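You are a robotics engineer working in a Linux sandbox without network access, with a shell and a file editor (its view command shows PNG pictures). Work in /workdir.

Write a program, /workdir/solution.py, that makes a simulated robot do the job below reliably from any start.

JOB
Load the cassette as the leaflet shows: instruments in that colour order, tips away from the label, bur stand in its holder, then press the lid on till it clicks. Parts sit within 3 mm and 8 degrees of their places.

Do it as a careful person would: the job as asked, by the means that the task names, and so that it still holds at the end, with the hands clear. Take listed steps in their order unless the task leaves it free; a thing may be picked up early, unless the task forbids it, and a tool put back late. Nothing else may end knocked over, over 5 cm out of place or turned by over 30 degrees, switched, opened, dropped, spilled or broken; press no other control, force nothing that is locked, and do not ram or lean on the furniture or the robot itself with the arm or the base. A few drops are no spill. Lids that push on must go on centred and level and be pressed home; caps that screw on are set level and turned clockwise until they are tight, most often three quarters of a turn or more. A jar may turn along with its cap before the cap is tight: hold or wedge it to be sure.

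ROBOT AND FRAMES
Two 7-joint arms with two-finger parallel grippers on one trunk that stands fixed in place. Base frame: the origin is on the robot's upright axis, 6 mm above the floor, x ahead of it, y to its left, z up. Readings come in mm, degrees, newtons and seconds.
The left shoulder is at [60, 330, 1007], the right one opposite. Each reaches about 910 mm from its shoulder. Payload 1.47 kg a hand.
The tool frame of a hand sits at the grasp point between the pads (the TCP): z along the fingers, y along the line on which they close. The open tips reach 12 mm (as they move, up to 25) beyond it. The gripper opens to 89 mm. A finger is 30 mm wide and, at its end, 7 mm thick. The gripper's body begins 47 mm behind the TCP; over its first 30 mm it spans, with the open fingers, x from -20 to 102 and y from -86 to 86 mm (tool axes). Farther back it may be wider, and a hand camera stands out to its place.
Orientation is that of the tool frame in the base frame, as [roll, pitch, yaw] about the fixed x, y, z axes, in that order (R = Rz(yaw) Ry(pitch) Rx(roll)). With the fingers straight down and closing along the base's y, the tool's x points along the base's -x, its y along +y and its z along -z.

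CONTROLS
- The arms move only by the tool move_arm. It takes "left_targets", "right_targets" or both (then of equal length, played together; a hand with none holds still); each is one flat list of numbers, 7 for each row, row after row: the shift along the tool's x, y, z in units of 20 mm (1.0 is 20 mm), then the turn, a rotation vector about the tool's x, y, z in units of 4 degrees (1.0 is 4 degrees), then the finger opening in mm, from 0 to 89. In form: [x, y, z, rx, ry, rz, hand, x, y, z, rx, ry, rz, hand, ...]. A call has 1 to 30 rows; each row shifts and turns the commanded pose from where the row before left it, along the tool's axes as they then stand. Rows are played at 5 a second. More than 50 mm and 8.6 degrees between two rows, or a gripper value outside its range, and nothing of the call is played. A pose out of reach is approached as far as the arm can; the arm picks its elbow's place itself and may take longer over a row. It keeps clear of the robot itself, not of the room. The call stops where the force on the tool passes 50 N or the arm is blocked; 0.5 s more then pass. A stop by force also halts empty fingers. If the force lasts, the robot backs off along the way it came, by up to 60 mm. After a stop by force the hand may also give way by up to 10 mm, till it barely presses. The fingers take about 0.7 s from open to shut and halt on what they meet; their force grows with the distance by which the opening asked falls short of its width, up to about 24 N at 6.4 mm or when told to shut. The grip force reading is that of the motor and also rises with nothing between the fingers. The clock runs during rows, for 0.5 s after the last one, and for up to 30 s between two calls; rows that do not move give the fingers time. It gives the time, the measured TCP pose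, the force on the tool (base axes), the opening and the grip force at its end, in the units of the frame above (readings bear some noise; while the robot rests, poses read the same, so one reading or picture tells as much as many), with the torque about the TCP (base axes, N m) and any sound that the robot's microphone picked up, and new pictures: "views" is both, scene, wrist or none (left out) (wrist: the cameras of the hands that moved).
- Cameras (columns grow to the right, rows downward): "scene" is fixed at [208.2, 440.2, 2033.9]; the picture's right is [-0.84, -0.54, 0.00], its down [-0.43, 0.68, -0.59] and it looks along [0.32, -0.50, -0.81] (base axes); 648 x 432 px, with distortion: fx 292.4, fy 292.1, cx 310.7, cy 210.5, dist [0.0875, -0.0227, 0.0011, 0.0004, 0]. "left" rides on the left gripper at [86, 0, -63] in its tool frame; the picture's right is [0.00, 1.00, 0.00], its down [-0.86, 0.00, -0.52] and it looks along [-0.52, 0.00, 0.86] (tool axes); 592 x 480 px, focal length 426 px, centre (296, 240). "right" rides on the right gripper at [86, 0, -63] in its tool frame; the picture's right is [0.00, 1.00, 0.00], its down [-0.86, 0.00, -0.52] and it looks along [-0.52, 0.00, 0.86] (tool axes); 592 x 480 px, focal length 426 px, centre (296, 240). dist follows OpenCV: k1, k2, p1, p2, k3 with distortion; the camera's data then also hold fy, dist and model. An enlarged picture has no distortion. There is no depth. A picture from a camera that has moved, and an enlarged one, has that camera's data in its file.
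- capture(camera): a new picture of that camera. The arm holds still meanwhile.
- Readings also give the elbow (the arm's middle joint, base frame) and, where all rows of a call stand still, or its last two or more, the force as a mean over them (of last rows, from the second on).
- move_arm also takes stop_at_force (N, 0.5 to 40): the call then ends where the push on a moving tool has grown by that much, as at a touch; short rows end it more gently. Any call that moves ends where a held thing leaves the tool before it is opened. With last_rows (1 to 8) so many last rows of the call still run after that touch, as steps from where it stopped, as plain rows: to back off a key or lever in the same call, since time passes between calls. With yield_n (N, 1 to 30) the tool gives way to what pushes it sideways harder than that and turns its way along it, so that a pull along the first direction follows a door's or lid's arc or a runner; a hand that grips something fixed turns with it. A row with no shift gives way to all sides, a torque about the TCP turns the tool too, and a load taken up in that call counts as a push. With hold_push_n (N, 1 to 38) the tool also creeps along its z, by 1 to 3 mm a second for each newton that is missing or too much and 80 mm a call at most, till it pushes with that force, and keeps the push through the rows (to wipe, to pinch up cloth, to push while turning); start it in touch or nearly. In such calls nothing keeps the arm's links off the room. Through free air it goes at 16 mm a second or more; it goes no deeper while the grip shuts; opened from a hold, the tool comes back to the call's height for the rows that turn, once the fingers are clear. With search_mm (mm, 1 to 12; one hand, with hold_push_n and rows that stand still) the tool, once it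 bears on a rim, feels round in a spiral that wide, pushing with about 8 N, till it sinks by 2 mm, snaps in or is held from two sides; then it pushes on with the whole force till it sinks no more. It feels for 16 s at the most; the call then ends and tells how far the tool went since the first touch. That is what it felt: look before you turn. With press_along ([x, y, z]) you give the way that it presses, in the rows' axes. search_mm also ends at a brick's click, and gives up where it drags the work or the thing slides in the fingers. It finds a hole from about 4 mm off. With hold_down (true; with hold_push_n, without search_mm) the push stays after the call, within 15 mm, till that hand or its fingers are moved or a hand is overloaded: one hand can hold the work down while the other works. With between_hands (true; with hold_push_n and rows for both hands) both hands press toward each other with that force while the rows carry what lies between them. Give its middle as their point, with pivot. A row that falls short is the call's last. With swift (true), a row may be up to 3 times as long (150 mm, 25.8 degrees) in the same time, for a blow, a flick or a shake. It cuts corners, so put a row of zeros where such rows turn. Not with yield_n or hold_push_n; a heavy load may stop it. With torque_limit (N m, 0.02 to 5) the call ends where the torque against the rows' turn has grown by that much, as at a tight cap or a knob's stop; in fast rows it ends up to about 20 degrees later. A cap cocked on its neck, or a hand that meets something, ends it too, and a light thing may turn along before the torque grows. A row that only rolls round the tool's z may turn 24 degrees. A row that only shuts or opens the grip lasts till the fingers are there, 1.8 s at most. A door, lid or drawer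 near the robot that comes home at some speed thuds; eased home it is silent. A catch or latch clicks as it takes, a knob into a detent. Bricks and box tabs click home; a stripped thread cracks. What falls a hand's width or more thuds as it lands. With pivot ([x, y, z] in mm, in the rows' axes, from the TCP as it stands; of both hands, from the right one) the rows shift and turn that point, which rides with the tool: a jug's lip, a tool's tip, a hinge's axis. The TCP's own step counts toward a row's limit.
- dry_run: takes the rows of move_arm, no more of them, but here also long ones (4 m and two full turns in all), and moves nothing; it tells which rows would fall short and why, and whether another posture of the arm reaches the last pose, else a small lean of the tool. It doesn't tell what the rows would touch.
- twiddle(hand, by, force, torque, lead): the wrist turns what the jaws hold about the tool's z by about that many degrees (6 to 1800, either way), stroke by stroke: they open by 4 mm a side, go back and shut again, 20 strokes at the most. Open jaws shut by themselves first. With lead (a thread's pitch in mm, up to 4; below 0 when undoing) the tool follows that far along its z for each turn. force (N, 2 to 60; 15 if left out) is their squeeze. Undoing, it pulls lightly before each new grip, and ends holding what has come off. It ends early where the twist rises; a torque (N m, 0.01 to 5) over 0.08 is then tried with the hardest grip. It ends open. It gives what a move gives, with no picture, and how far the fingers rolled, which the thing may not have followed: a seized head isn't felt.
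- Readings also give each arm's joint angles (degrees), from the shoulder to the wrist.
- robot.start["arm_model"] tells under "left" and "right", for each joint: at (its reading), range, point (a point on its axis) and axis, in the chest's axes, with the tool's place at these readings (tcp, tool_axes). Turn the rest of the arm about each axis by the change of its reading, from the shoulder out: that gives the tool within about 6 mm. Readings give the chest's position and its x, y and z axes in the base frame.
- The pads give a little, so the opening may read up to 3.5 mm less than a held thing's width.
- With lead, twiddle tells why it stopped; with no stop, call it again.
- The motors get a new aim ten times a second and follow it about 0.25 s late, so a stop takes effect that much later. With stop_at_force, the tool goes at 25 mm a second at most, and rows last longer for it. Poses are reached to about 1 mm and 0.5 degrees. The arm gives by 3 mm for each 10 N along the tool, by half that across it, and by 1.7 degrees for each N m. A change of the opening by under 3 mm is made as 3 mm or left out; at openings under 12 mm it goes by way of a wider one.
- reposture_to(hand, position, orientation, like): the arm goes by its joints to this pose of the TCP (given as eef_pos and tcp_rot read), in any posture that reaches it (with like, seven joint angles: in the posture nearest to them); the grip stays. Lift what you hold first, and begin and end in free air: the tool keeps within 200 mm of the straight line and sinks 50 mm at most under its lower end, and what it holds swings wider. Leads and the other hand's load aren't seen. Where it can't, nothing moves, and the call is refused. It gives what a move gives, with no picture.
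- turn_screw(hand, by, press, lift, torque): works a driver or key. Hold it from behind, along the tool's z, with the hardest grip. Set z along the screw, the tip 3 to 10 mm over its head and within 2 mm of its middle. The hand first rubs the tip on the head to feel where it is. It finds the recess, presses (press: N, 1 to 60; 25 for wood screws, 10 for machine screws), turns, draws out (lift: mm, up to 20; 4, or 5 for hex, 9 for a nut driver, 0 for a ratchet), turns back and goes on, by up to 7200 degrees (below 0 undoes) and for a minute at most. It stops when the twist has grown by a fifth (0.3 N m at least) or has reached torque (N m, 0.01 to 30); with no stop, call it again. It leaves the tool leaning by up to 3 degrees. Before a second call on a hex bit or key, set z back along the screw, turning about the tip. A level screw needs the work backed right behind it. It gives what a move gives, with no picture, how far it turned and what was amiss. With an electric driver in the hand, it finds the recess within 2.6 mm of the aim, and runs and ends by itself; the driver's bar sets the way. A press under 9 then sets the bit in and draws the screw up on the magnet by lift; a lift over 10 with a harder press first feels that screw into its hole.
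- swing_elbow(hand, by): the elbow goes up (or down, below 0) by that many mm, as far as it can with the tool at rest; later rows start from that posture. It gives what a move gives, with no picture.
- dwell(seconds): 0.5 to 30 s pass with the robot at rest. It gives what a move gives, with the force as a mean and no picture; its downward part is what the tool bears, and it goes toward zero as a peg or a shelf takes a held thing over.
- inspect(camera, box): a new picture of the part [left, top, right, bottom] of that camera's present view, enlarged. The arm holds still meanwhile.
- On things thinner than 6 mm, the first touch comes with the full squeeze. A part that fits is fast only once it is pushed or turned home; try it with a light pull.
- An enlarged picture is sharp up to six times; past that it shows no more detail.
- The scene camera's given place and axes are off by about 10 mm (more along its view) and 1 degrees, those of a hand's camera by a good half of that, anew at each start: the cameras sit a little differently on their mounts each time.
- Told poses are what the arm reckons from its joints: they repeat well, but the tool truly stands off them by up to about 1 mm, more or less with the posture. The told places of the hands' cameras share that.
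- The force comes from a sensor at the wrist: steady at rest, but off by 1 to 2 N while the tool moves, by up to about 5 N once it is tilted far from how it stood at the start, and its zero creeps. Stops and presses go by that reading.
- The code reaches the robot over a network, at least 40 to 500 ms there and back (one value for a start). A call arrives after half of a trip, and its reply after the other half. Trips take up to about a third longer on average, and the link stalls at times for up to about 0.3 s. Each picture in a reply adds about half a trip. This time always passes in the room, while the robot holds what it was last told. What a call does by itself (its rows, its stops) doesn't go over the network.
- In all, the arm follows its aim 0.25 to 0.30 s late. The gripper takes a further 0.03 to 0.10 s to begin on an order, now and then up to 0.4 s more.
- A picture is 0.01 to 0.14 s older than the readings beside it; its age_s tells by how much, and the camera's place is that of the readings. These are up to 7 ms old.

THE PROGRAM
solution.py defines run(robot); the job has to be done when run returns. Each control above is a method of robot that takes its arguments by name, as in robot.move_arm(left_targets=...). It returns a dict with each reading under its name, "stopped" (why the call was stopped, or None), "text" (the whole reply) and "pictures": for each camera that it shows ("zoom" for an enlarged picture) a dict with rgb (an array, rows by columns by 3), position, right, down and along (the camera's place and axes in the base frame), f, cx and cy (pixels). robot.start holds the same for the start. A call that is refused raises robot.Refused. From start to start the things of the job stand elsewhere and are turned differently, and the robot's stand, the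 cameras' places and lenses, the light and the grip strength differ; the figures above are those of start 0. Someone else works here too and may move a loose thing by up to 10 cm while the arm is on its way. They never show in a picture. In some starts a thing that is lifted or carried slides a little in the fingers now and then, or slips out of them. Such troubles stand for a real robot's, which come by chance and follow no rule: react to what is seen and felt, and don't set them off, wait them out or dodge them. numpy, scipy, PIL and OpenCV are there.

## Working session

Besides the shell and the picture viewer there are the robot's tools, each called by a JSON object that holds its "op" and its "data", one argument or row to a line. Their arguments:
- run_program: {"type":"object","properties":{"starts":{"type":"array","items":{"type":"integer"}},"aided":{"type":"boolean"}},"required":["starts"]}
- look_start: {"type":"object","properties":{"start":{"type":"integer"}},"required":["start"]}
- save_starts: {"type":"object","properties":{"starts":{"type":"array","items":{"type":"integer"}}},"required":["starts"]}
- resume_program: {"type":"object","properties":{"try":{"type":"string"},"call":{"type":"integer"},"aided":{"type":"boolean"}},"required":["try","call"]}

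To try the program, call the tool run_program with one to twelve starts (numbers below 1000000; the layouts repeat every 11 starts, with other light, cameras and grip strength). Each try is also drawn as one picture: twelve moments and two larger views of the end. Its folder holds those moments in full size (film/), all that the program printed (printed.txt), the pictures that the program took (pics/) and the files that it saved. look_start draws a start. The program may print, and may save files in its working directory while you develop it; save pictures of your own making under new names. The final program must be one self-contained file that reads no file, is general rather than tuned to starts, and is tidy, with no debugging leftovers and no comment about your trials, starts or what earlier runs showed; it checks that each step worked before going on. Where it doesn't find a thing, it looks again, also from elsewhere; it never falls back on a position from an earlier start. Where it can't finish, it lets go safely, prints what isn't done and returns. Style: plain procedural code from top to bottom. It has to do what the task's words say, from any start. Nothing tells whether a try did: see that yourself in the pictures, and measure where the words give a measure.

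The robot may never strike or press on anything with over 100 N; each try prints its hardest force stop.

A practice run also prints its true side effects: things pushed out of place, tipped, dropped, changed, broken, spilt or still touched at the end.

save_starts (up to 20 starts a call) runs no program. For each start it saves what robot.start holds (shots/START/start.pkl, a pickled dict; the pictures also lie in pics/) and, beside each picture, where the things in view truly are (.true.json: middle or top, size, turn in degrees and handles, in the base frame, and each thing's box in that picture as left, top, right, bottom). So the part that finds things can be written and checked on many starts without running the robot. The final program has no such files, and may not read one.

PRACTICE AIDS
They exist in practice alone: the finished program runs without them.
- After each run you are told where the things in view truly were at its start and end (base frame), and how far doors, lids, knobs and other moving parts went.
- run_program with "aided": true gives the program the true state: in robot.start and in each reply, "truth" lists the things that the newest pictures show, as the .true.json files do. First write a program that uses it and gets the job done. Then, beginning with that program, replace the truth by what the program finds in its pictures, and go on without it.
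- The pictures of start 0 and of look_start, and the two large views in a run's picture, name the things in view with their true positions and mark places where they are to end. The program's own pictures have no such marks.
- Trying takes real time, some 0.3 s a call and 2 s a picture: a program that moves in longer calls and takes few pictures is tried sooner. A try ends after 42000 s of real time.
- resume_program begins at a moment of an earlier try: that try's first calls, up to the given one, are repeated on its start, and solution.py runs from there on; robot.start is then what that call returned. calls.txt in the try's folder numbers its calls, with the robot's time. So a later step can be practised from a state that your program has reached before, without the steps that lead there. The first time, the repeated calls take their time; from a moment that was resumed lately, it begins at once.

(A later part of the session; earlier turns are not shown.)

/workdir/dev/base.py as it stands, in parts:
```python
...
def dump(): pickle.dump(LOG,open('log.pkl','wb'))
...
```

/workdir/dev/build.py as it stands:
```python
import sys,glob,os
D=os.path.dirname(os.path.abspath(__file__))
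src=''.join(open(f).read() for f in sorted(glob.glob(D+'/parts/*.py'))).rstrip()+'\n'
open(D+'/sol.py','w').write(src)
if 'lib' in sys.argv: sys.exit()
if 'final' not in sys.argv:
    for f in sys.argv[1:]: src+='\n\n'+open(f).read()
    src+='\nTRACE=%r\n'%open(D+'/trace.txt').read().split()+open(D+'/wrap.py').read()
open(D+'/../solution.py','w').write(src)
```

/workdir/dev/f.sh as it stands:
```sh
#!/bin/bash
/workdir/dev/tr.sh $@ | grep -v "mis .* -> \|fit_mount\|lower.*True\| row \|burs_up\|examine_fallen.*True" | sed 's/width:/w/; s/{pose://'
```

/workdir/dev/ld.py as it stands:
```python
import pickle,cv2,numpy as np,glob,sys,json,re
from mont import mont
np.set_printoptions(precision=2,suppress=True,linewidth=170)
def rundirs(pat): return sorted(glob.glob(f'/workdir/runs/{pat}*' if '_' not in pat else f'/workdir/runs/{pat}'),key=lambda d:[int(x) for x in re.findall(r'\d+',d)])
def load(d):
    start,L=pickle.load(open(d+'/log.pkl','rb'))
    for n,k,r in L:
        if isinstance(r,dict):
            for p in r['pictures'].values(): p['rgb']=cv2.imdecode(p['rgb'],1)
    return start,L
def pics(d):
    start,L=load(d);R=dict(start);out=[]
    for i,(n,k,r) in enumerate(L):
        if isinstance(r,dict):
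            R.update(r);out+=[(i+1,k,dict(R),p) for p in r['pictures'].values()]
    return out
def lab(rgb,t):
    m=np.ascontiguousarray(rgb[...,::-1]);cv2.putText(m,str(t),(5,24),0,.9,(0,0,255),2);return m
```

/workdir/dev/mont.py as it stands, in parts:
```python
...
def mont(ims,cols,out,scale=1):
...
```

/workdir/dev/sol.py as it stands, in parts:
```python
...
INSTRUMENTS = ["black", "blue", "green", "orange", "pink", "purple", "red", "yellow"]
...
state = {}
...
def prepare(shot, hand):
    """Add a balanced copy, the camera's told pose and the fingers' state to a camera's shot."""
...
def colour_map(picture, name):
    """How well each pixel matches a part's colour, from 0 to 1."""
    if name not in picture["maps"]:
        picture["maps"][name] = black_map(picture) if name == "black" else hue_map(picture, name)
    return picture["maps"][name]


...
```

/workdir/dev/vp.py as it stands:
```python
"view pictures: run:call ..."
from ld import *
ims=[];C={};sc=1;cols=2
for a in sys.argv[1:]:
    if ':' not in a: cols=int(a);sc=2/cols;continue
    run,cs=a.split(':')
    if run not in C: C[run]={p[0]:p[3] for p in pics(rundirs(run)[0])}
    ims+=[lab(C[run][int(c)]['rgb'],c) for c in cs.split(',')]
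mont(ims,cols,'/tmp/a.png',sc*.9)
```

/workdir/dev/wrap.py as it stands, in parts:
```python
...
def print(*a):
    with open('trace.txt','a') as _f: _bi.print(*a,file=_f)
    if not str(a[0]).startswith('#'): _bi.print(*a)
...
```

```bash
cd /workdir/dev && cat parts/45_leaflet.py; sed -n 60,105p parts/20_pictures.py; ./f.sh 026_start41 325 | tail -16; c=$(grep capture /workdir/runs/026_start40/calls.txt | cut -d' ' -f1 | awk '$1>38 && $1<70' | head -6| paste -sd,); echo $c; python3 vp.py 3 026_start40:$c
```

```text
# ---------------------------------------------------------------- reading the leaflet

def rainbow_spot(picture):
    """The pixel round which all the handle colours lie closest together."""
    nearness = [cv2.GaussianBlur(colour_map(picture, name), (0, 0), 25)
                for name in INSTRUMENTS if name != "black"]
    _, strength, _, spot = cv2.minMaxLoc(np.min(nearness, axis=0))
    return spot if strength > 0.001 else None


def colour_order(picture):
    """The colours of a row of eight upright bars from left to right, or None."""
    maps = cv2.resize(np.dstack([colour_map(picture, name) for name in INSTRUMENTS]),
                      None, fx=0.5, fy=0.5)
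    height, width = maps.shape[:2]
    best = (0.3, None)
    for angle in range(-40, 41, 4):
        turning = cv2.getRotationMatrix2D((width / 2, height / 2), angle, 1)
        bars = np.array([cv2.dilate(cv2.blur(cv2.warpAffine(one, turning, (width, height)), (3, 61)),
                                    np.ones((1, 5), np.uint8))[40:-40:8] for one in cv2.split(maps)])
        bars = 2 * bars - bars.max(0) * 1.0 - 0.2 * (bars.sum(0) - bars)
        for pitch in np.arange(9, 28, 0.4):
            columns = np.arange(width - 8 * pitch)[:, None] + pitch * np.arange(8)
            evidence = bars[:, :, columns.round().astype(int)]
            weakest = np.minimum(evidence.max(3).min(0), evidence.max(0).min(2))
            row, first = np.unravel_index(weakest.argmax(), weakest.shape)
            order = [INSTRUMENTS[i] for i in evidence[:, row, first].argmax(0)]
            if weakest.max() > best[0] and len(set(order)) == 8:
                best = (weakest.max(), order)
    return best[1]


def read_leaflet():
    """The colour order that the leaflet draws; in its drawing the holder is on the right."""
    behind = state["where"]["cassette"][1, 3]
    for lean, aside in itertools.product((50, 42), (0, -200, 200, -400, 400)):
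        hand = nearer_hand([820, behind + aside])
        picture = overview(hand, [820, behind + aside], 1230, lean)
        spot = rainbow_spot(picture)
        if spot is None:
            continue
        left, top = np.clip(np.array(spot) - [99, 80], 0, [592 - 198, 480 - 160]).tolist()
        reply = call("inspect", camera=hand, box=[left, top, left + 198, top + 160])
        order = colour_order(prepare(reply["pictures"]["zoom"], hand))
        if order:
            return order
    raise RuntimeError("the leaflet cannot be read")



def black_map(picture):
    """How well each pixel matches black: dark against its surroundings, and without a tint."""
    red, green, blue = cv2.split(picture["balanced"])
    value = np.maximum(red, green)
    around = cv2.morphologyEx(value, cv2.MORPH_CLOSE, np.ones((101, 101), np.uint8))
    tint = np.maximum(abs(green - red), 0.35 * abs(blue - green)) / (value + 14)
    return (ramp(np.log((around + 10) / (value + 10)), 0.9, 1.0) * ramp(value, 80, -50)
            * ramp(tint, 0.15, -0.1))


def colour_map(picture, name):
    """How well each pixel matches a part's colour, from 0 to 1."""
    if name not in picture["maps"]:
        picture["maps"][name] = black_map(picture) if name == "black" else hue_map(picture, name)
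    return picture["maps"][name]


def hue_map(picture, name):
    """How well each pixel matches a coloured part, with highlights filled in."""
    hue, saturation, value = cv2.split(cv2.cvtColor(picture["balanced"], cv2.COLOR_RGB2HSV))
    chroma = saturation * value
    saturation = chroma / (value + 8)
    middle, tolerance, least, most = COLOURS[name]
    match = (ramp(abs(wrap(hue - middle)), tolerance, -8) * ramp(chroma, 16, 12)
             * ramp(saturation, least, 0.14) * ramp(saturation, most, -0.14))
    if name == "stand":
        return cv2.morphologyEx(match, cv2.MORPH_CLOSE, np.ones((9, 9), np.uint8))
    # Light that a handle throws on its surroundings has its hue, but far less of it.
    strongest = cv2.dilate(match * chroma, np.ones((25, 25), np.uint8))
    match *= ramp(chroma / (strongest + 1) + ramp(value, 200, 80) * 0.2, 0.35, 0.3)
    return cv2.morphologyEx(match, cv2.MORPH_CLOSE, np.ones((5, 5), np.uint8))


def search(picture, image, template, height, yaws):
    """The score and pose at which a template of 2 mm cells best matches a level plane."""
    eye = camera(picture)
    distance = (eye[2, 3] - height) / max(-eye[2, 2], 0.5)
    cells = int(0.45 * distance)
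    plane = twist(*(eye[:2, 3] + eye[:2, 2] * distance - 2 * cells), height)
    ys, xs = np.indices((2 * cells, 2 * cells)) * 2.0
    pixels = project(picture, plane, np.dstack([xs, ys, 0 * xs])).astype(np.float32)
    flat = cv2.remap(image * unhidden(picture), pixels, None, cv2.INTER_LINEAR)
    middle = len(template) // 2
    best = (-np.inf, plane)
    for yaw in yaws:
#338 plan stand -> (right, <-1.1 0.0 33.9 -154.0 0.0 -180.0>, w50 cost:5.97}, <781.9 -30.9 744.8 0.0 0.0 -26.0>) 
#343 examine stand right -> True <808.0 -312.1 741.2 0.0 0.1 -4.4> [1.0s]
#343 plan stand -> (right, <-1.1 0.0 33.9 -154.0 0.0 -180.0>, w50 cost:5.97}, <781.9 -30.9 744.8 0.0 0.0 -26.0>) 
#348  pick_up stand right -> <-1.0 0.0 34.0 -153.9 0.0 -180.0> 
#349 CHAOS
#350  deliver stand right -> False 
#351 transfer stand right -> False 
#353 sight stand -> (0.39, <857.9 -102.7 736.6 0.0 -0.0 143.9>) 
#355 sight stand -> (0.48, <858.0 -103.6 736.8 0.0 -0.0 144.7>) 
#357 sight stand -> (0.30, <857.9 -99.7 736.3 0.0 -0.1 144.1>) 
#357 plan stand -> (right, <0.0 5.6 30.6 -138.0 0.0 90.0>, w24 cost:0.07}, <584.5 -197.2 742.8 0.0 0.0 83.1>)  [1.8s]
#365 examine stand right -> True <863.9 -105.3 748.9 89.5 -0.3 144.6> [5.6s]
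#365 plan stand -> None  [3.6s]
#365 roll_clear stand -> False 
Stopped: the bur stand cannot be gripped where it lies. Not done: loading the bur stand, closing the lid.
END t 757.9 calls 367 cpu 78
41,45,49,52,55,58
```

View /tmp/a.png

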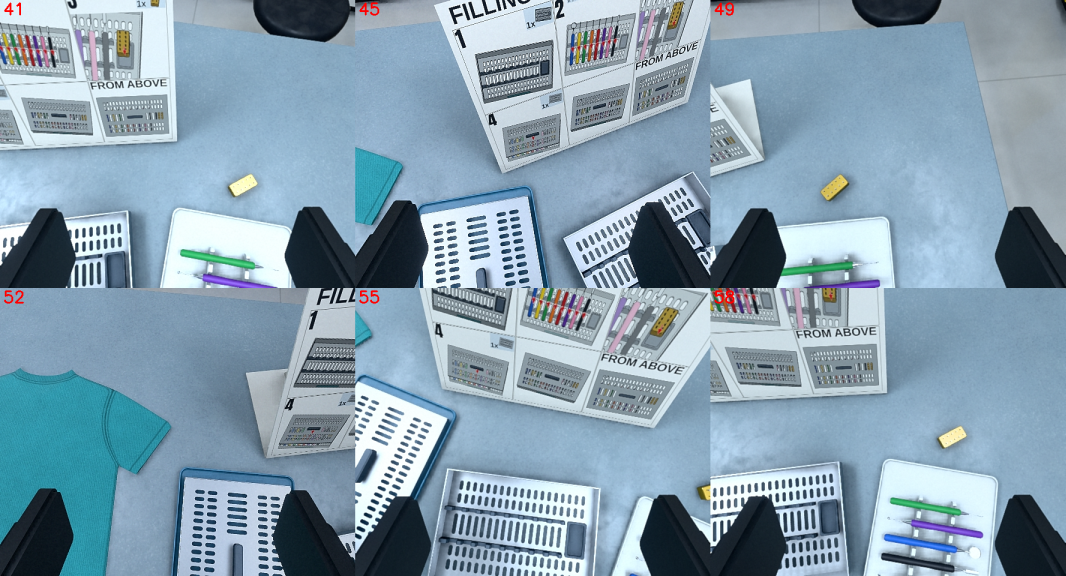

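```bash
cd /workdir/dev && cat > t41.py <<'EOF'
from tl import *
import glob
Z=[]
for d in sorted(glob.glob('/workdir/runs/0*')):
    try: st,L=pickle.load(open(d+'/log.pkl','rb'))
    except Exception: continue
    R=dict(st)
    for i,(n,k,r) in enumerate(L[:110]):
        if isinstance(r,dict): R.update(r)
        if n=='inspect':
            p=dict(r['pictures']['zoom']);p['rgb']=cv2.imdecode(p['rgb'],1);Z.append((d[-11:],i+1,k['camera'],p,{a:b for a,b in R.items() if a not in('pictures','truth')}))
pickle.dump(Z,open('/tmp/zooms.pkl','wb'));print(len(Z))
ims=[]
for d,i,h,p,R in Z:
    if d=='026_start40':
        state['reading']=R;P=prepare(p,h);print(i,[(n,round(float(cv2.blur(colour_map(P,n),(5,40)).max()),2)) for n in INSTRUMENTS])
        col=dict(black=(255,255,255),blue=(0,0,255),green=(0,255,0),orange=(255,128,0),pink=(255,150,200),purple=(150,0,255),red=(255,0,0),yellow=(255,255,0))
        ims.append([lab(p['rgb'],str(i)),np.clip(sum(colour_map(P,n)[...,None]*np.array(col[n]) for n in INSTRUMENTS),0,255).astype('u1')])
mont([a for a,b in ims[:3]]+[b for a,b in ims[:3]],3,'/tmp/a.png',.65)
EOF
python3 t41.py
```

```text
43
39 [('black', 0.27), ('blue', 1.0), ('green', 1.0), ('orange', 0.99), ('pink', 0.96), ('purple', 0.97), ('red', 0.97), ('yellow', 1.0)]
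42 [('black', 0.29), ('blue', 0.99), ('green', 1.0), ('orange', 1.0), ('pink', 1.0), ('purple', 1.0), ('red', 1.0), ('yellow', 1.0)]
46 [('black', 0.35), ('blue', 1.0), ('green', 1.0), ('orange', 1.0), ('pink', 1.0), ('purple', 1.0), ('red', 1.0), ('yellow', 1.0)]
56 [('black', 0.33), ('blue', 1.0), ('green', 1.0), ('orange', 1.0), ('pink', 0.99), ('purple', 0.99), ('red', 0.99), ('yellow', 1.0)]
62 [('black', 0.44), ('blue', 1.0), ('green', 1.0), ('orange', 1.0), ('pink', 1.0), ('purple', 1.0), ('red', 1.0), ('yellow', 1.0)]
```

View /tmp/a.png

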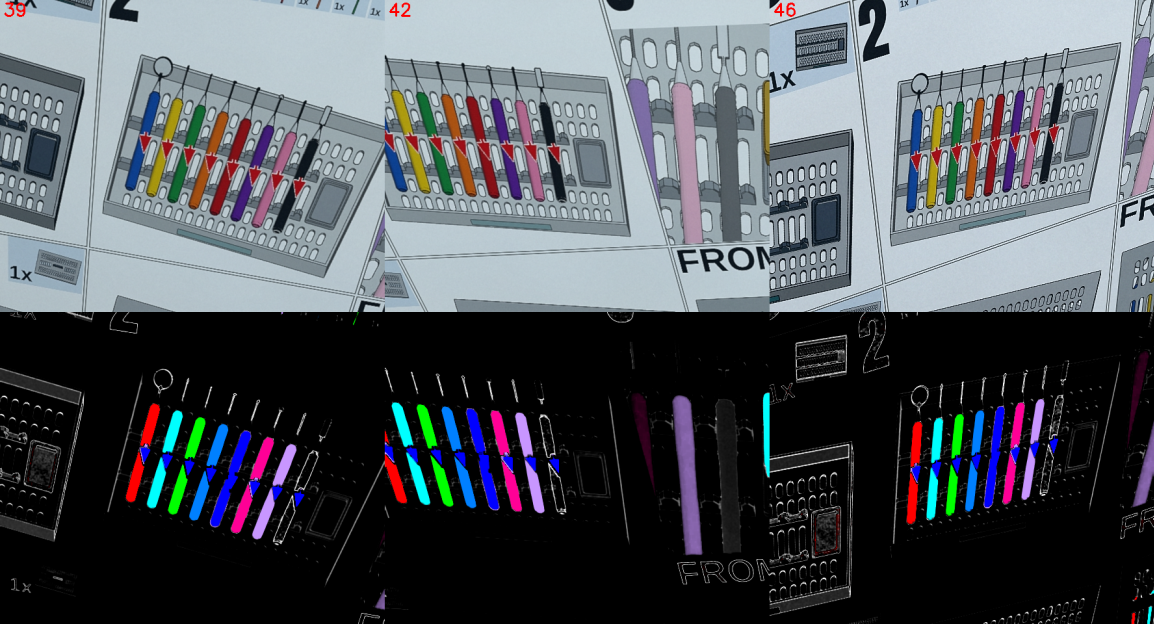

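```bash
cd /workdir/dev && ls parts && wc -l parts/* && cat parts/45_leaflet.py && cat ed.py build.py
```

```text
00_head.py
10_motion.py
20_pictures.py
30_plates.py
40_parts.py
45_leaflet.py
50_looking.py
60_plan.py
70_handle.py
80_job.py
   93 parts/00_head.py
  142 parts/10_motion.py
  131 parts/20_pictures.py
  108 parts/30_plates.py
  189 parts/40_parts.py
   49 parts/45_leaflet.py
  267 parts/50_looking.py
  262 parts/60_plan.py
  165 parts/70_handle.py
  196 parts/80_job.py
 1602 total
# ---------------------------------------------------------------- reading the leaflet

def rainbow_spot(picture):
    """The pixel round which all the handle colours lie closest together."""
    nearness = [cv2.GaussianBlur(colour_map(picture, name), (0, 0), 25)
                for name in INSTRUMENTS if name != "black"]
    _, strength, _, spot = cv2.minMaxLoc(np.min(nearness, axis=0))
    return spot if strength > 0.001 else None


def colour_order(picture):
    """The colours of a row of eight upright bars from left to right, or None."""
    maps = cv2.resize(np.dstack([colour_map(picture, name) for name in INSTRUMENTS]),
                      None, fx=0.5, fy=0.5)
    height, width = maps.shape[:2]
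    best = (0.3, None)
    for angle in range(-40, 41, 4):
        turning = cv2.getRotationMatrix2D((width / 2, height / 2), angle, 1)
        bars = np.array([cv2.dilate(cv2.blur(cv2.warpAffine(one, turning, (width, height)), (3, 61)),
                                    np.ones((1, 5), np.uint8))[40:-40:8] for one in cv2.split(maps)])
        bars = 2 * bars - bars.max(0) * 1.0 - 0.2 * (bars.sum(0) - bars)
        for pitch in np.arange(9, 28, 0.4):
            columns = np.arange(width - 8 * pitch)[:, None] + pitch * np.arange(8)
            evidence = bars[:, :, columns.round().astype(int)]
            weakest = np.minimum(evidence.max(3).min(0), evidence.max(0).min(2))
            row, first = np.unravel_index(weakest.argmax(), weakest.shape)
            order = [INSTRUMENTS[i] for i in evidence[:, row, first].argmax(0)]
            if weakest.max() > best[0] and len(set(order)) == 8:
                best = (weakest.max(), order)
    return best[1]


def read_leaflet():
    """The colour order that the leaflet draws; in its drawing the holder is on the right."""
    behind = state["where"]["cassette"][1, 3]
    for lean, aside in itertools.product((50, 42), (0, -200, 200, -400, 400)):
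        hand = nearer_hand([820, behind + aside])
        picture = overview(hand, [820, behind + aside], 1230, lean)
        spot = rainbow_spot(picture)
        if spot is None:
            continue
        left, top = np.clip(np.array(spot) - [99, 80], 0, [592 - 198, 480 - 160]).tolist()
        reply = call("inspect", camera=hand, box=[left, top, left + 198, top + 160])
        order = colour_order(prepare(reply["pictures"]["zoom"], hand))
        if order:
            return order
    raise RuntimeError("the leaflet cannot be read")


import glob
def sub(a,b,n=1):
    hits=[f for f in glob.glob('/workdir/dev/parts/*.py') if a in open(f).read()]
    assert len(hits)==1 or (n==0 and hits),(len(hits),a)
    for f in hits:
        s=open(f).read();assert n==0 or s.count(a)==n,(s.count(a),a);open(f,'w').write(s.replace(a,b))
def fn(name,text):
    import re
    for f in glob.glob('/workdir/dev/parts/*.py'):
        s=open(f).read();m=re.search(r'^def %s\(.*?(?=^def |^# ---|\Z)'%name,s,re.S|re.M)
        if m: open(f,'w').write(s[:m.start()]+(text.strip('\n')+'\n\n\n' if text else '')+s[m.end():]);return
    raise KeyError(name)
import sys,glob,os
D=os.path.dirname(os.path.abspath(__file__))
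src=''.join(open(f).read() for f in sorted(glob.glob(D+'/parts/*.py'))).rstrip()+'\n'
open(D+'/sol.py','w').write(src)
if 'lib' in sys.argv: sys.exit()
if 'final' not in sys.argv:
    for f in sys.argv[1:]: src+='\n\n'+open(f).read()
    src+='\nTRACE=%r\n'%open(D+'/trace.txt').read().split()+open(D+'/wrap.py').read()
open(D+'/../solution.py','w').write(src)
```

```bash
cd /workdir/dev && cat parts/00_head.py parts/10_motion.py parts/20_pictures.py
```

```text
"""Load the instrument cassette as its leaflet shows, then press the lid on.

Lengths are in mm, angles in degrees and poses are 4 x 4 matrices in the base frame.
"""
import itertools

import cv2
import numpy as np
from numpy.linalg import inv, norm
from scipy import ndimage
from scipy.optimize import least_squares
from scipy.spatial.transform import Rotation

SIDE = {"left": 1, "right": -1}
SHOULDER = {hand: np.array([60.0, 330.0 * side, 1007.0]) for hand, side in SIDE.items()}
CAMERA_AT = np.array([86.0, 0.0, -63.0])
CAMERA_ALONG = np.array([-0.5166, 0.0, 0.8563])
OPEN = 89.0
WRIST_LIMIT = 150
UP = np.array([0.0, 0.0, 1.0])

# A finger as blocks: distance from its tip, thickness, half width.
FINGER = [(0, 7, 15), (8, 13.2, 15), (41, 23, 17), (52, 42, 20)]

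# Colours as hue, its tolerance, and the least and greatest saturation.
COLOURS = {"blue": (219, 16, 0.52, 2), "yellow": (50, 13, 0.4, 2), "green": (135, 28, 0.35, 2),
           "orange": (25, 12, 0.45, 2), "red": (0, 12, 0.6, 2), "purple": (270, 26, 0.35, 2),
           "pink": (334, 20, 0.2, 0.62), "stand": (48, 17, 0.14, 2)}
INSTRUMENTS = ["black", "blue", "green", "orange", "pink", "purple", "red", "yellow"]

# An instrument's y runs along its axis toward the tip. The handle's outline is y and radius.
HANDLE = np.array([(-84, 3.9), (-80.7, 5.9), (-33, 5.9), (-24, 5.4), (-1, 5.4), (8, 5.9),
                   (38.5, 5.9), (41, 4.0)])
STAND_SIZE = (24, 50, 16)
BURS = np.array([(x, y, 25) for x in (-6, 6) for y in (-19, -9.5, 0, 9.5, 19)])  # their tips

# The cassette's frame lies on its floor, x toward the holder and y away from the label.
# The lid's frame lies on its top plate.
FLOOR_HEIGHT = 5.0
HOLE_PITCH = 12.5
HOLE_ROWS = (-68, -45, 0, 45, 68)
WALL = ((0, 0), (134, 94), 29)  # middle, half sizes, top
HOLDER = ((104, 0), (14.5, 27.5), 7)
SLOTS = -108 + 25 * np.arange(8)
SEAT_HEIGHT = {"instrument": 13.8, "stand": 2.0, "lid": 32.0}
BOARD_SEAT_HEIGHT = 19.5  # of an instrument's axis above the table
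CARRY_HEIGHT = 46  # of a load's lowest point above the table
CARRY_STEP = 16  # mm a row

state = {}


# ---------------------------------------------------------------- geometry

def frame(rotation, position):
    pose = np.eye(4)
    pose[:3, :3], pose[:3, 3] = rotation, position
    return pose


def twist(x=0, y=0, z=0, rx=0, ry=0, rz=0):
    """The pose given by a shift and a rotation vector."""
    return frame(cv2.Rodrigues(np.radians([rx, ry, rz]))[0], [x, y, z])


def apply(pose, points):
    return np.asarray(points, float) @ pose[:3, :3].T + pose[:3, 3]


def turn_of(pose):
    return Rotation.from_matrix(pose[:3, :3]).as_rotvec(degrees=True)


def bearing(vector):
    return np.degrees(np.arctan2(vector[1], vector[0]))


def direction(angle):
    return np.array([np.cos(np.radians(angle)), np.sin(np.radians(angle))])


def wrap(angle):
    return (angle + 180) % 360 - 180


def unit(vectors):
    return vectors / (norm(vectors, axis=-1, keepdims=True) + 1e-12)


def grid(*axes):
    return np.array(list(itertools.product(*axes)), float)


# ---------------------------------------------------------------- moving the arms

def tool_pose(position, heading, lean=0, side_lean=0):
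    """Fingers down with the camera toward heading; lean swings their tips that way too."""
    return twist(*position, rz=heading) @ twist(rx=side_lean, ry=-lean) @ twist(rx=180)


def tool_angles(pose):
    """The heading, lean and side lean of a tool pose."""
    leaning = unit(pose[:2, 2]) * np.degrees(np.arccos(np.clip(-pose[2, 2], -1, 1)))
    heading = bearing((twist(rx=-leaning[1], ry=leaning[0]) @ pose)[:, 0])
    return heading, leaning @ direction(heading), leaning @ direction(heading + 90)


def fingertip(gap):
    """How far the fingertips reach beyond the TCP."""
    return np.interp(gap, [0, 12, 24, 30, 50, 60, 89], [24.2, 25, 25, 24.7, 22.6, 20.9, 12.1])


def wrist_offset(hand, poses):
    return poses[..., :3, 3] - 247 * poses[..., :3, 2] - SHOULDER[hand]


def slack(hand, poses):
    """How much farther the arm could stretch than these tool poses ask."""
    offset = wrist_offset(hand, poses)
    along = (offset * poses[..., :3, 2]).sum(-1)
    across = np.sqrt(np.maximum((offset ** 2).sum(-1) - along ** 2, 0))
    return 648.8 - np.hypot(along, across - 76)


def wrist_angle(hand, poses):
    """About how far the last joint stands from its middle at these tool poses."""
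    forearm = unit(wrist_offset(hand, poses)) - 0.45 * UP
    return np.degrees(np.arctan2((forearm * poses[..., :3, 1]).sum(-1),
                                 (forearm * poses[..., :3, 0]).sum(-1)))


def within_reach(hand, pose, spare=6):
    """The pose, drawn toward the shoulder as far as the arm needs."""
    inward = unit(SHOULDER[hand][:2] - pose[:2, 3])
    for _ in range(4):
        pose = twist(*(inward * max(0, spare - slack(hand, pose)))) @ pose
    return pose


def call(control, **arguments):
    reply = getattr(state["robot"], control)(**arguments)
    state["reading"].update(reply)
    state["clicked"] |= any(word in str(reply.get("heard")) for word in ("click", "snap"))
    return reply


def reading(hand, name):
    return np.array(state["reading"][f"{hand}_{name}"], float)


def tool(hand):
    rotation = Rotation.from_euler("xyz", reading(hand, "tcp_rot"), degrees=True)
    return frame(rotation.as_matrix(), reading(hand, "eef_pos"))


def is_at(hand, pose):
    error = inv(pose) @ tool(hand)
    return norm(error[:3, 3]) < 3.5 and norm(turn_of(error)) < 2


def waypoints(hand, start, goal, step):
    """A direct path on which a load stays level and turns the way round that the wrist allows."""
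    ends = []
    for pose in (start, goal):
        heading, *leans = tool_angles(pose)
        expected = bearing(wrist_offset(hand, pose)) + wrist_angle(hand, pose)
        ends.append(np.r_[pose[:3, 3], expected + wrap(heading - expected), leans])
    change = ends[1] - ends[0]
    count = int(max(norm(change[:3]) / step, norm(change[3:]) / min(6.0, step))) + 1
    between = np.linspace(*ends, count + 1)[1:-1]
    return [within_reach(hand, tool_pose(v[:3], *v[3:]), 1) for v in between] + [goal]


def move(hand, *legs, gap=None, **options):
    """Follow legs given as (pose, mm a row). Returns the last reply."""
    if gap is not None:
        state["gap"][hand] = float(gap)
    path = [state["aim"][hand]]
    for pose, step in legs:
        path += waypoints(hand, path[-1], pose, step)
    steps = [inv(a) @ b for a, b in zip(path, path[1:])]
    rows = np.array([[*s[:3, 3] / 20, *turn_of(s) / 4, state["gap"][hand]] for s in steps])
    for first in range(0, len(rows), 30):
        targets = {f"{hand}_targets": rows[first:first + 30].ravel().tolist()}
        reply = call("move_arm", **targets, **options)
        if reply["stopped"]:
            break
    # Rows are relative and their sum drifts, so the aim is drawn toward the measured pose.
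    error = inv(tool(hand)) @ path[-1]
    trust = 0.4 if is_at(hand, path[-1]) and not reply["stopped"] else 0
    state["aim"][hand] = tool(hand) @ twist(*trust * np.r_[error[:3, 3], turn_of(error)])
    return reply


def set_gap(hand, gap, rows=3):
    return move(hand, *[(state["aim"][hand], 1)] * rows, gap=gap)


def parking_pose(hand):
    return tool_pose([560, 580 * SIDE[hand], 980], 30 * SIDE[hand])


def unfold(hand):
    """Go to the parking pose by the joints, into the posture with the elbow up."""
    pose = parking_pose(hand)
    angles = Rotation.from_matrix(pose[:3, :3]).as_euler("xyz", degrees=True)
    try:
        call("reposture_to", hand=hand, position=pose[:3, 3].tolist(),
             orientation=angles.tolist(), like=[-30, 30, 0, 80, 0, 70, 0])
    except state["robot"].Refused:
        move(hand, (pose, 40))
    state["aim"][hand] = pose if is_at(hand, pose) else tool(hand)


def park(hand):
    if not is_at(hand, parking_pose(hand)):
        here = state["aim"][hand]
        raised = within_reach(hand, twist(z=max(0, 950 - here[2, 3])) @ here)
        move(hand, (raised, 40), (parking_pose(hand), 40))
    if not is_at(hand, parking_pose(hand)):
        unfold(hand)
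    if norm(tool(hand)[:3, 3] - parking_pose(hand)[:3, 3]) > 60:
        raise RuntimeError(f"the {hand} arm cannot be moved out of the way")


def travel(hand, pose, gap=None, step=40):
    """Move through free air, with the other arm out of the way. Tells whether it arrived."""
    park("left" if hand == "right" else "right")
    for _ in range(2):
        reply = move(hand, (pose, step), (pose, step), gap=gap)
        if reply["stopped"] or is_at(hand, pose):
            break
    return is_at(hand, pose)


# ---------------------------------------------------------------- pictures

def prepare(shot, hand):
    """Add a balanced copy, the camera's told pose and the fingers' state to a camera's shot."""
    rgb = cv2.GaussianBlur(shot["rgb"].astype(np.float32), (0, 0), 0.8)
    pixels = rgb[::4, ::4].reshape(-1, 3)
    greys = pixels[(pixels.min(1) > 0.7 * pixels.max(1)) & (pixels.max(1) < 250)]
    if len(greys) > 100:
        white = greys[greys.sum(1) >= np.percentile(greys.sum(1), 90)].mean(0)
        rgb = np.maximum(rgb * white.mean() / white, rgb * ramp(rgb, 235, 36))  # clipped stays so
    axes = Rotation.from_matrix(np.c_[shot["right"], shot["down"], shot["along"]]).as_matrix()
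    return dict(shot, hand=hand, balanced=rgb, told=frame(axes, shot["position"]),
                grey=rgb @ np.float32([0.6, 0.4, 0]), maps={},
                tool=tool(hand), gap=float(reading(hand, "finger_gap")))


def look(hand):
    return prepare(call("capture", camera=hand)["pictures"][hand], hand)


def camera(picture):
    return picture["told"] @ state["mount"][picture["hand"]]


def project(picture, pose, points):
    """The pixels at which points given in the frame pose are seen."""
    seen = apply(inv(camera(picture)) @ pose, points)
    centre = [picture["cx"] - 0.5, picture["cy"] - 0.5]
    return seen[..., :2] / np.maximum(seen[..., 2:], 1) * picture["f"] + centre


def sample(image, pixels, outside=np.nan):
    return ndimage.map_coordinates(image, [pixels[..., 1], pixels[..., 0]], order=1, cval=outside)


def rise(image, pixels, step):
    """How much an image rises at these pixels, from a step back to a step on."""
    return np.nan_to_num(sample(image, pixels + step) - sample(image, pixels - step))


def cover(picture, mask, pose, corners):
    """Clear the part of the mask that a convex body hides."""
    pixels = np.clip(project(picture, pose, corners), -5000, 5000).round().astype(np.int32)
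    cv2.fillConvexPoly(mask, cv2.convexHull(pixels), 0)


def unhidden(picture):
    """1 where the fingers leave the view free, else 0."""
    mask = np.ones(picture["grey"].shape, np.float32)
    inner, tip = picture["gap"] / 2, fingertip(picture["gap"])
    for (back, thick, half), side in itertools.product(FINGER, (-1, 1)):
        ys = [side * (inner - 1), side * (inner + thick + 4)]
        cover(picture, mask, picture["tool"], grid([-half - 2, half + 2], ys, [tip - back + 2, -40]))
    return mask


def ramp(values, middle, width):
    return np.clip((values - middle) / width + 0.5, 0, 1)


def black_map(picture):
    """How well each pixel matches black: dark against its surroundings, and without a tint."""
    red, green, blue = cv2.split(picture["balanced"])
    value = np.maximum(red, green)
    around = cv2.morphologyEx(value, cv2.MORPH_CLOSE, np.ones((101, 101), np.uint8))
    tint = np.maximum(abs(green - red), 0.35 * abs(blue - green)) / (value + 14)
    return (ramp(np.log((around + 10) / (value + 10)), 0.9, 1.0) * ramp(value, 80, -50)
            * ramp(tint, 0.15, -0.1))


def colour_map(picture, name):
    """How well each pixel matches a part's colour, from 0 to 1."""
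    if name not in picture["maps"]:
        picture["maps"][name] = black_map(picture) if name == "black" else hue_map(picture, name)
    return picture["maps"][name]


def hue_map(picture, name):
    """How well each pixel matches a coloured part, with highlights filled in."""
    hue, saturation, value = cv2.split(cv2.cvtColor(picture["balanced"], cv2.COLOR_RGB2HSV))
    chroma = saturation * value
    saturation = chroma / (value + 8)
    middle, tolerance, least, most = COLOURS[name]
    match = (ramp(abs(wrap(hue - middle)), tolerance, -8) * ramp(chroma, 16, 12)
             * ramp(saturation, least, 0.14) * ramp(saturation, most, -0.14))
    if name == "stand":
        return cv2.morphologyEx(match, cv2.MORPH_CLOSE, np.ones((9, 9), np.uint8))
    # Light that a handle throws on its surroundings has its hue, but far less of it.
    strongest = cv2.dilate(match * chroma, np.ones((25, 25), np.uint8))
    match *= ramp(chroma / (strongest + 1) + ramp(value, 200, 80) * 0.2, 0.35, 0.3)
    return cv2.morphologyEx(match, cv2.MORPH_CLOSE, np.ones((5, 5), np.uint8))


def search(picture, image, template, height, yaws):
    """The score and pose at which a template of 2 mm cells best matches a level plane."""
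    eye = camera(picture)
    distance = (eye[2, 3] - height) / max(-eye[2, 2], 0.5)
    cells = int(0.45 * distance)
    plane = twist(*(eye[:2, 3] + eye[:2, 2] * distance - 2 * cells), height)
    ys, xs = np.indices((2 * cells, 2 * cells)) * 2.0
    pixels = project(picture, plane, np.dstack([xs, ys, 0 * xs])).astype(np.float32)
    flat = cv2.remap(image * unhidden(picture), pixels, None, cv2.INTER_LINEAR)
    middle = len(template) // 2
    best = (-np.inf, plane)
    for yaw in yaws:
        turning = cv2.getRotationMatrix2D((middle, middle), -float(yaw), 1)
        kernel = cv2.warpAffine(template, turning, template.shape)
        scores = cv2.filter2D(flat, -1, kernel, borderType=cv2.BORDER_CONSTANT)
        _, score, _, (x, y) = cv2.minMaxLoc(scores)
        if score > best[0]:
            best = (score, plane @ twist(2 * x, 2 * y, rz=yaw))
    return best


def adjust(pose, prior, spread, misfit):
    """The pose with the least misfit in pixels, held to prior within spread on each axis."""
    def residuals(change):
        return np.r_[misfit(prior @ twist(*change)), 0.5 * change / spread]

    offset = inv(prior) @ pose
    start = np.r_[offset[:3, 3], turn_of(offset)]
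    weights = np.ones(len(residuals(start)))
    for _ in range(8):
        errors = residuals(start)
        slopes = np.array([residuals(start + step) - errors for step in 0.01 * np.eye(6)]).T / 0.01
        scale = max(0.5, 2 * np.median(abs(errors)))
        weights[:-6] = 1 / np.sqrt(np.hypot(1, errors[:-6] / scale))
        start = start - np.linalg.lstsq(slopes * weights[:, None], errors * weights, rcond=None)[0]
    return prior @ twist(*start)
```

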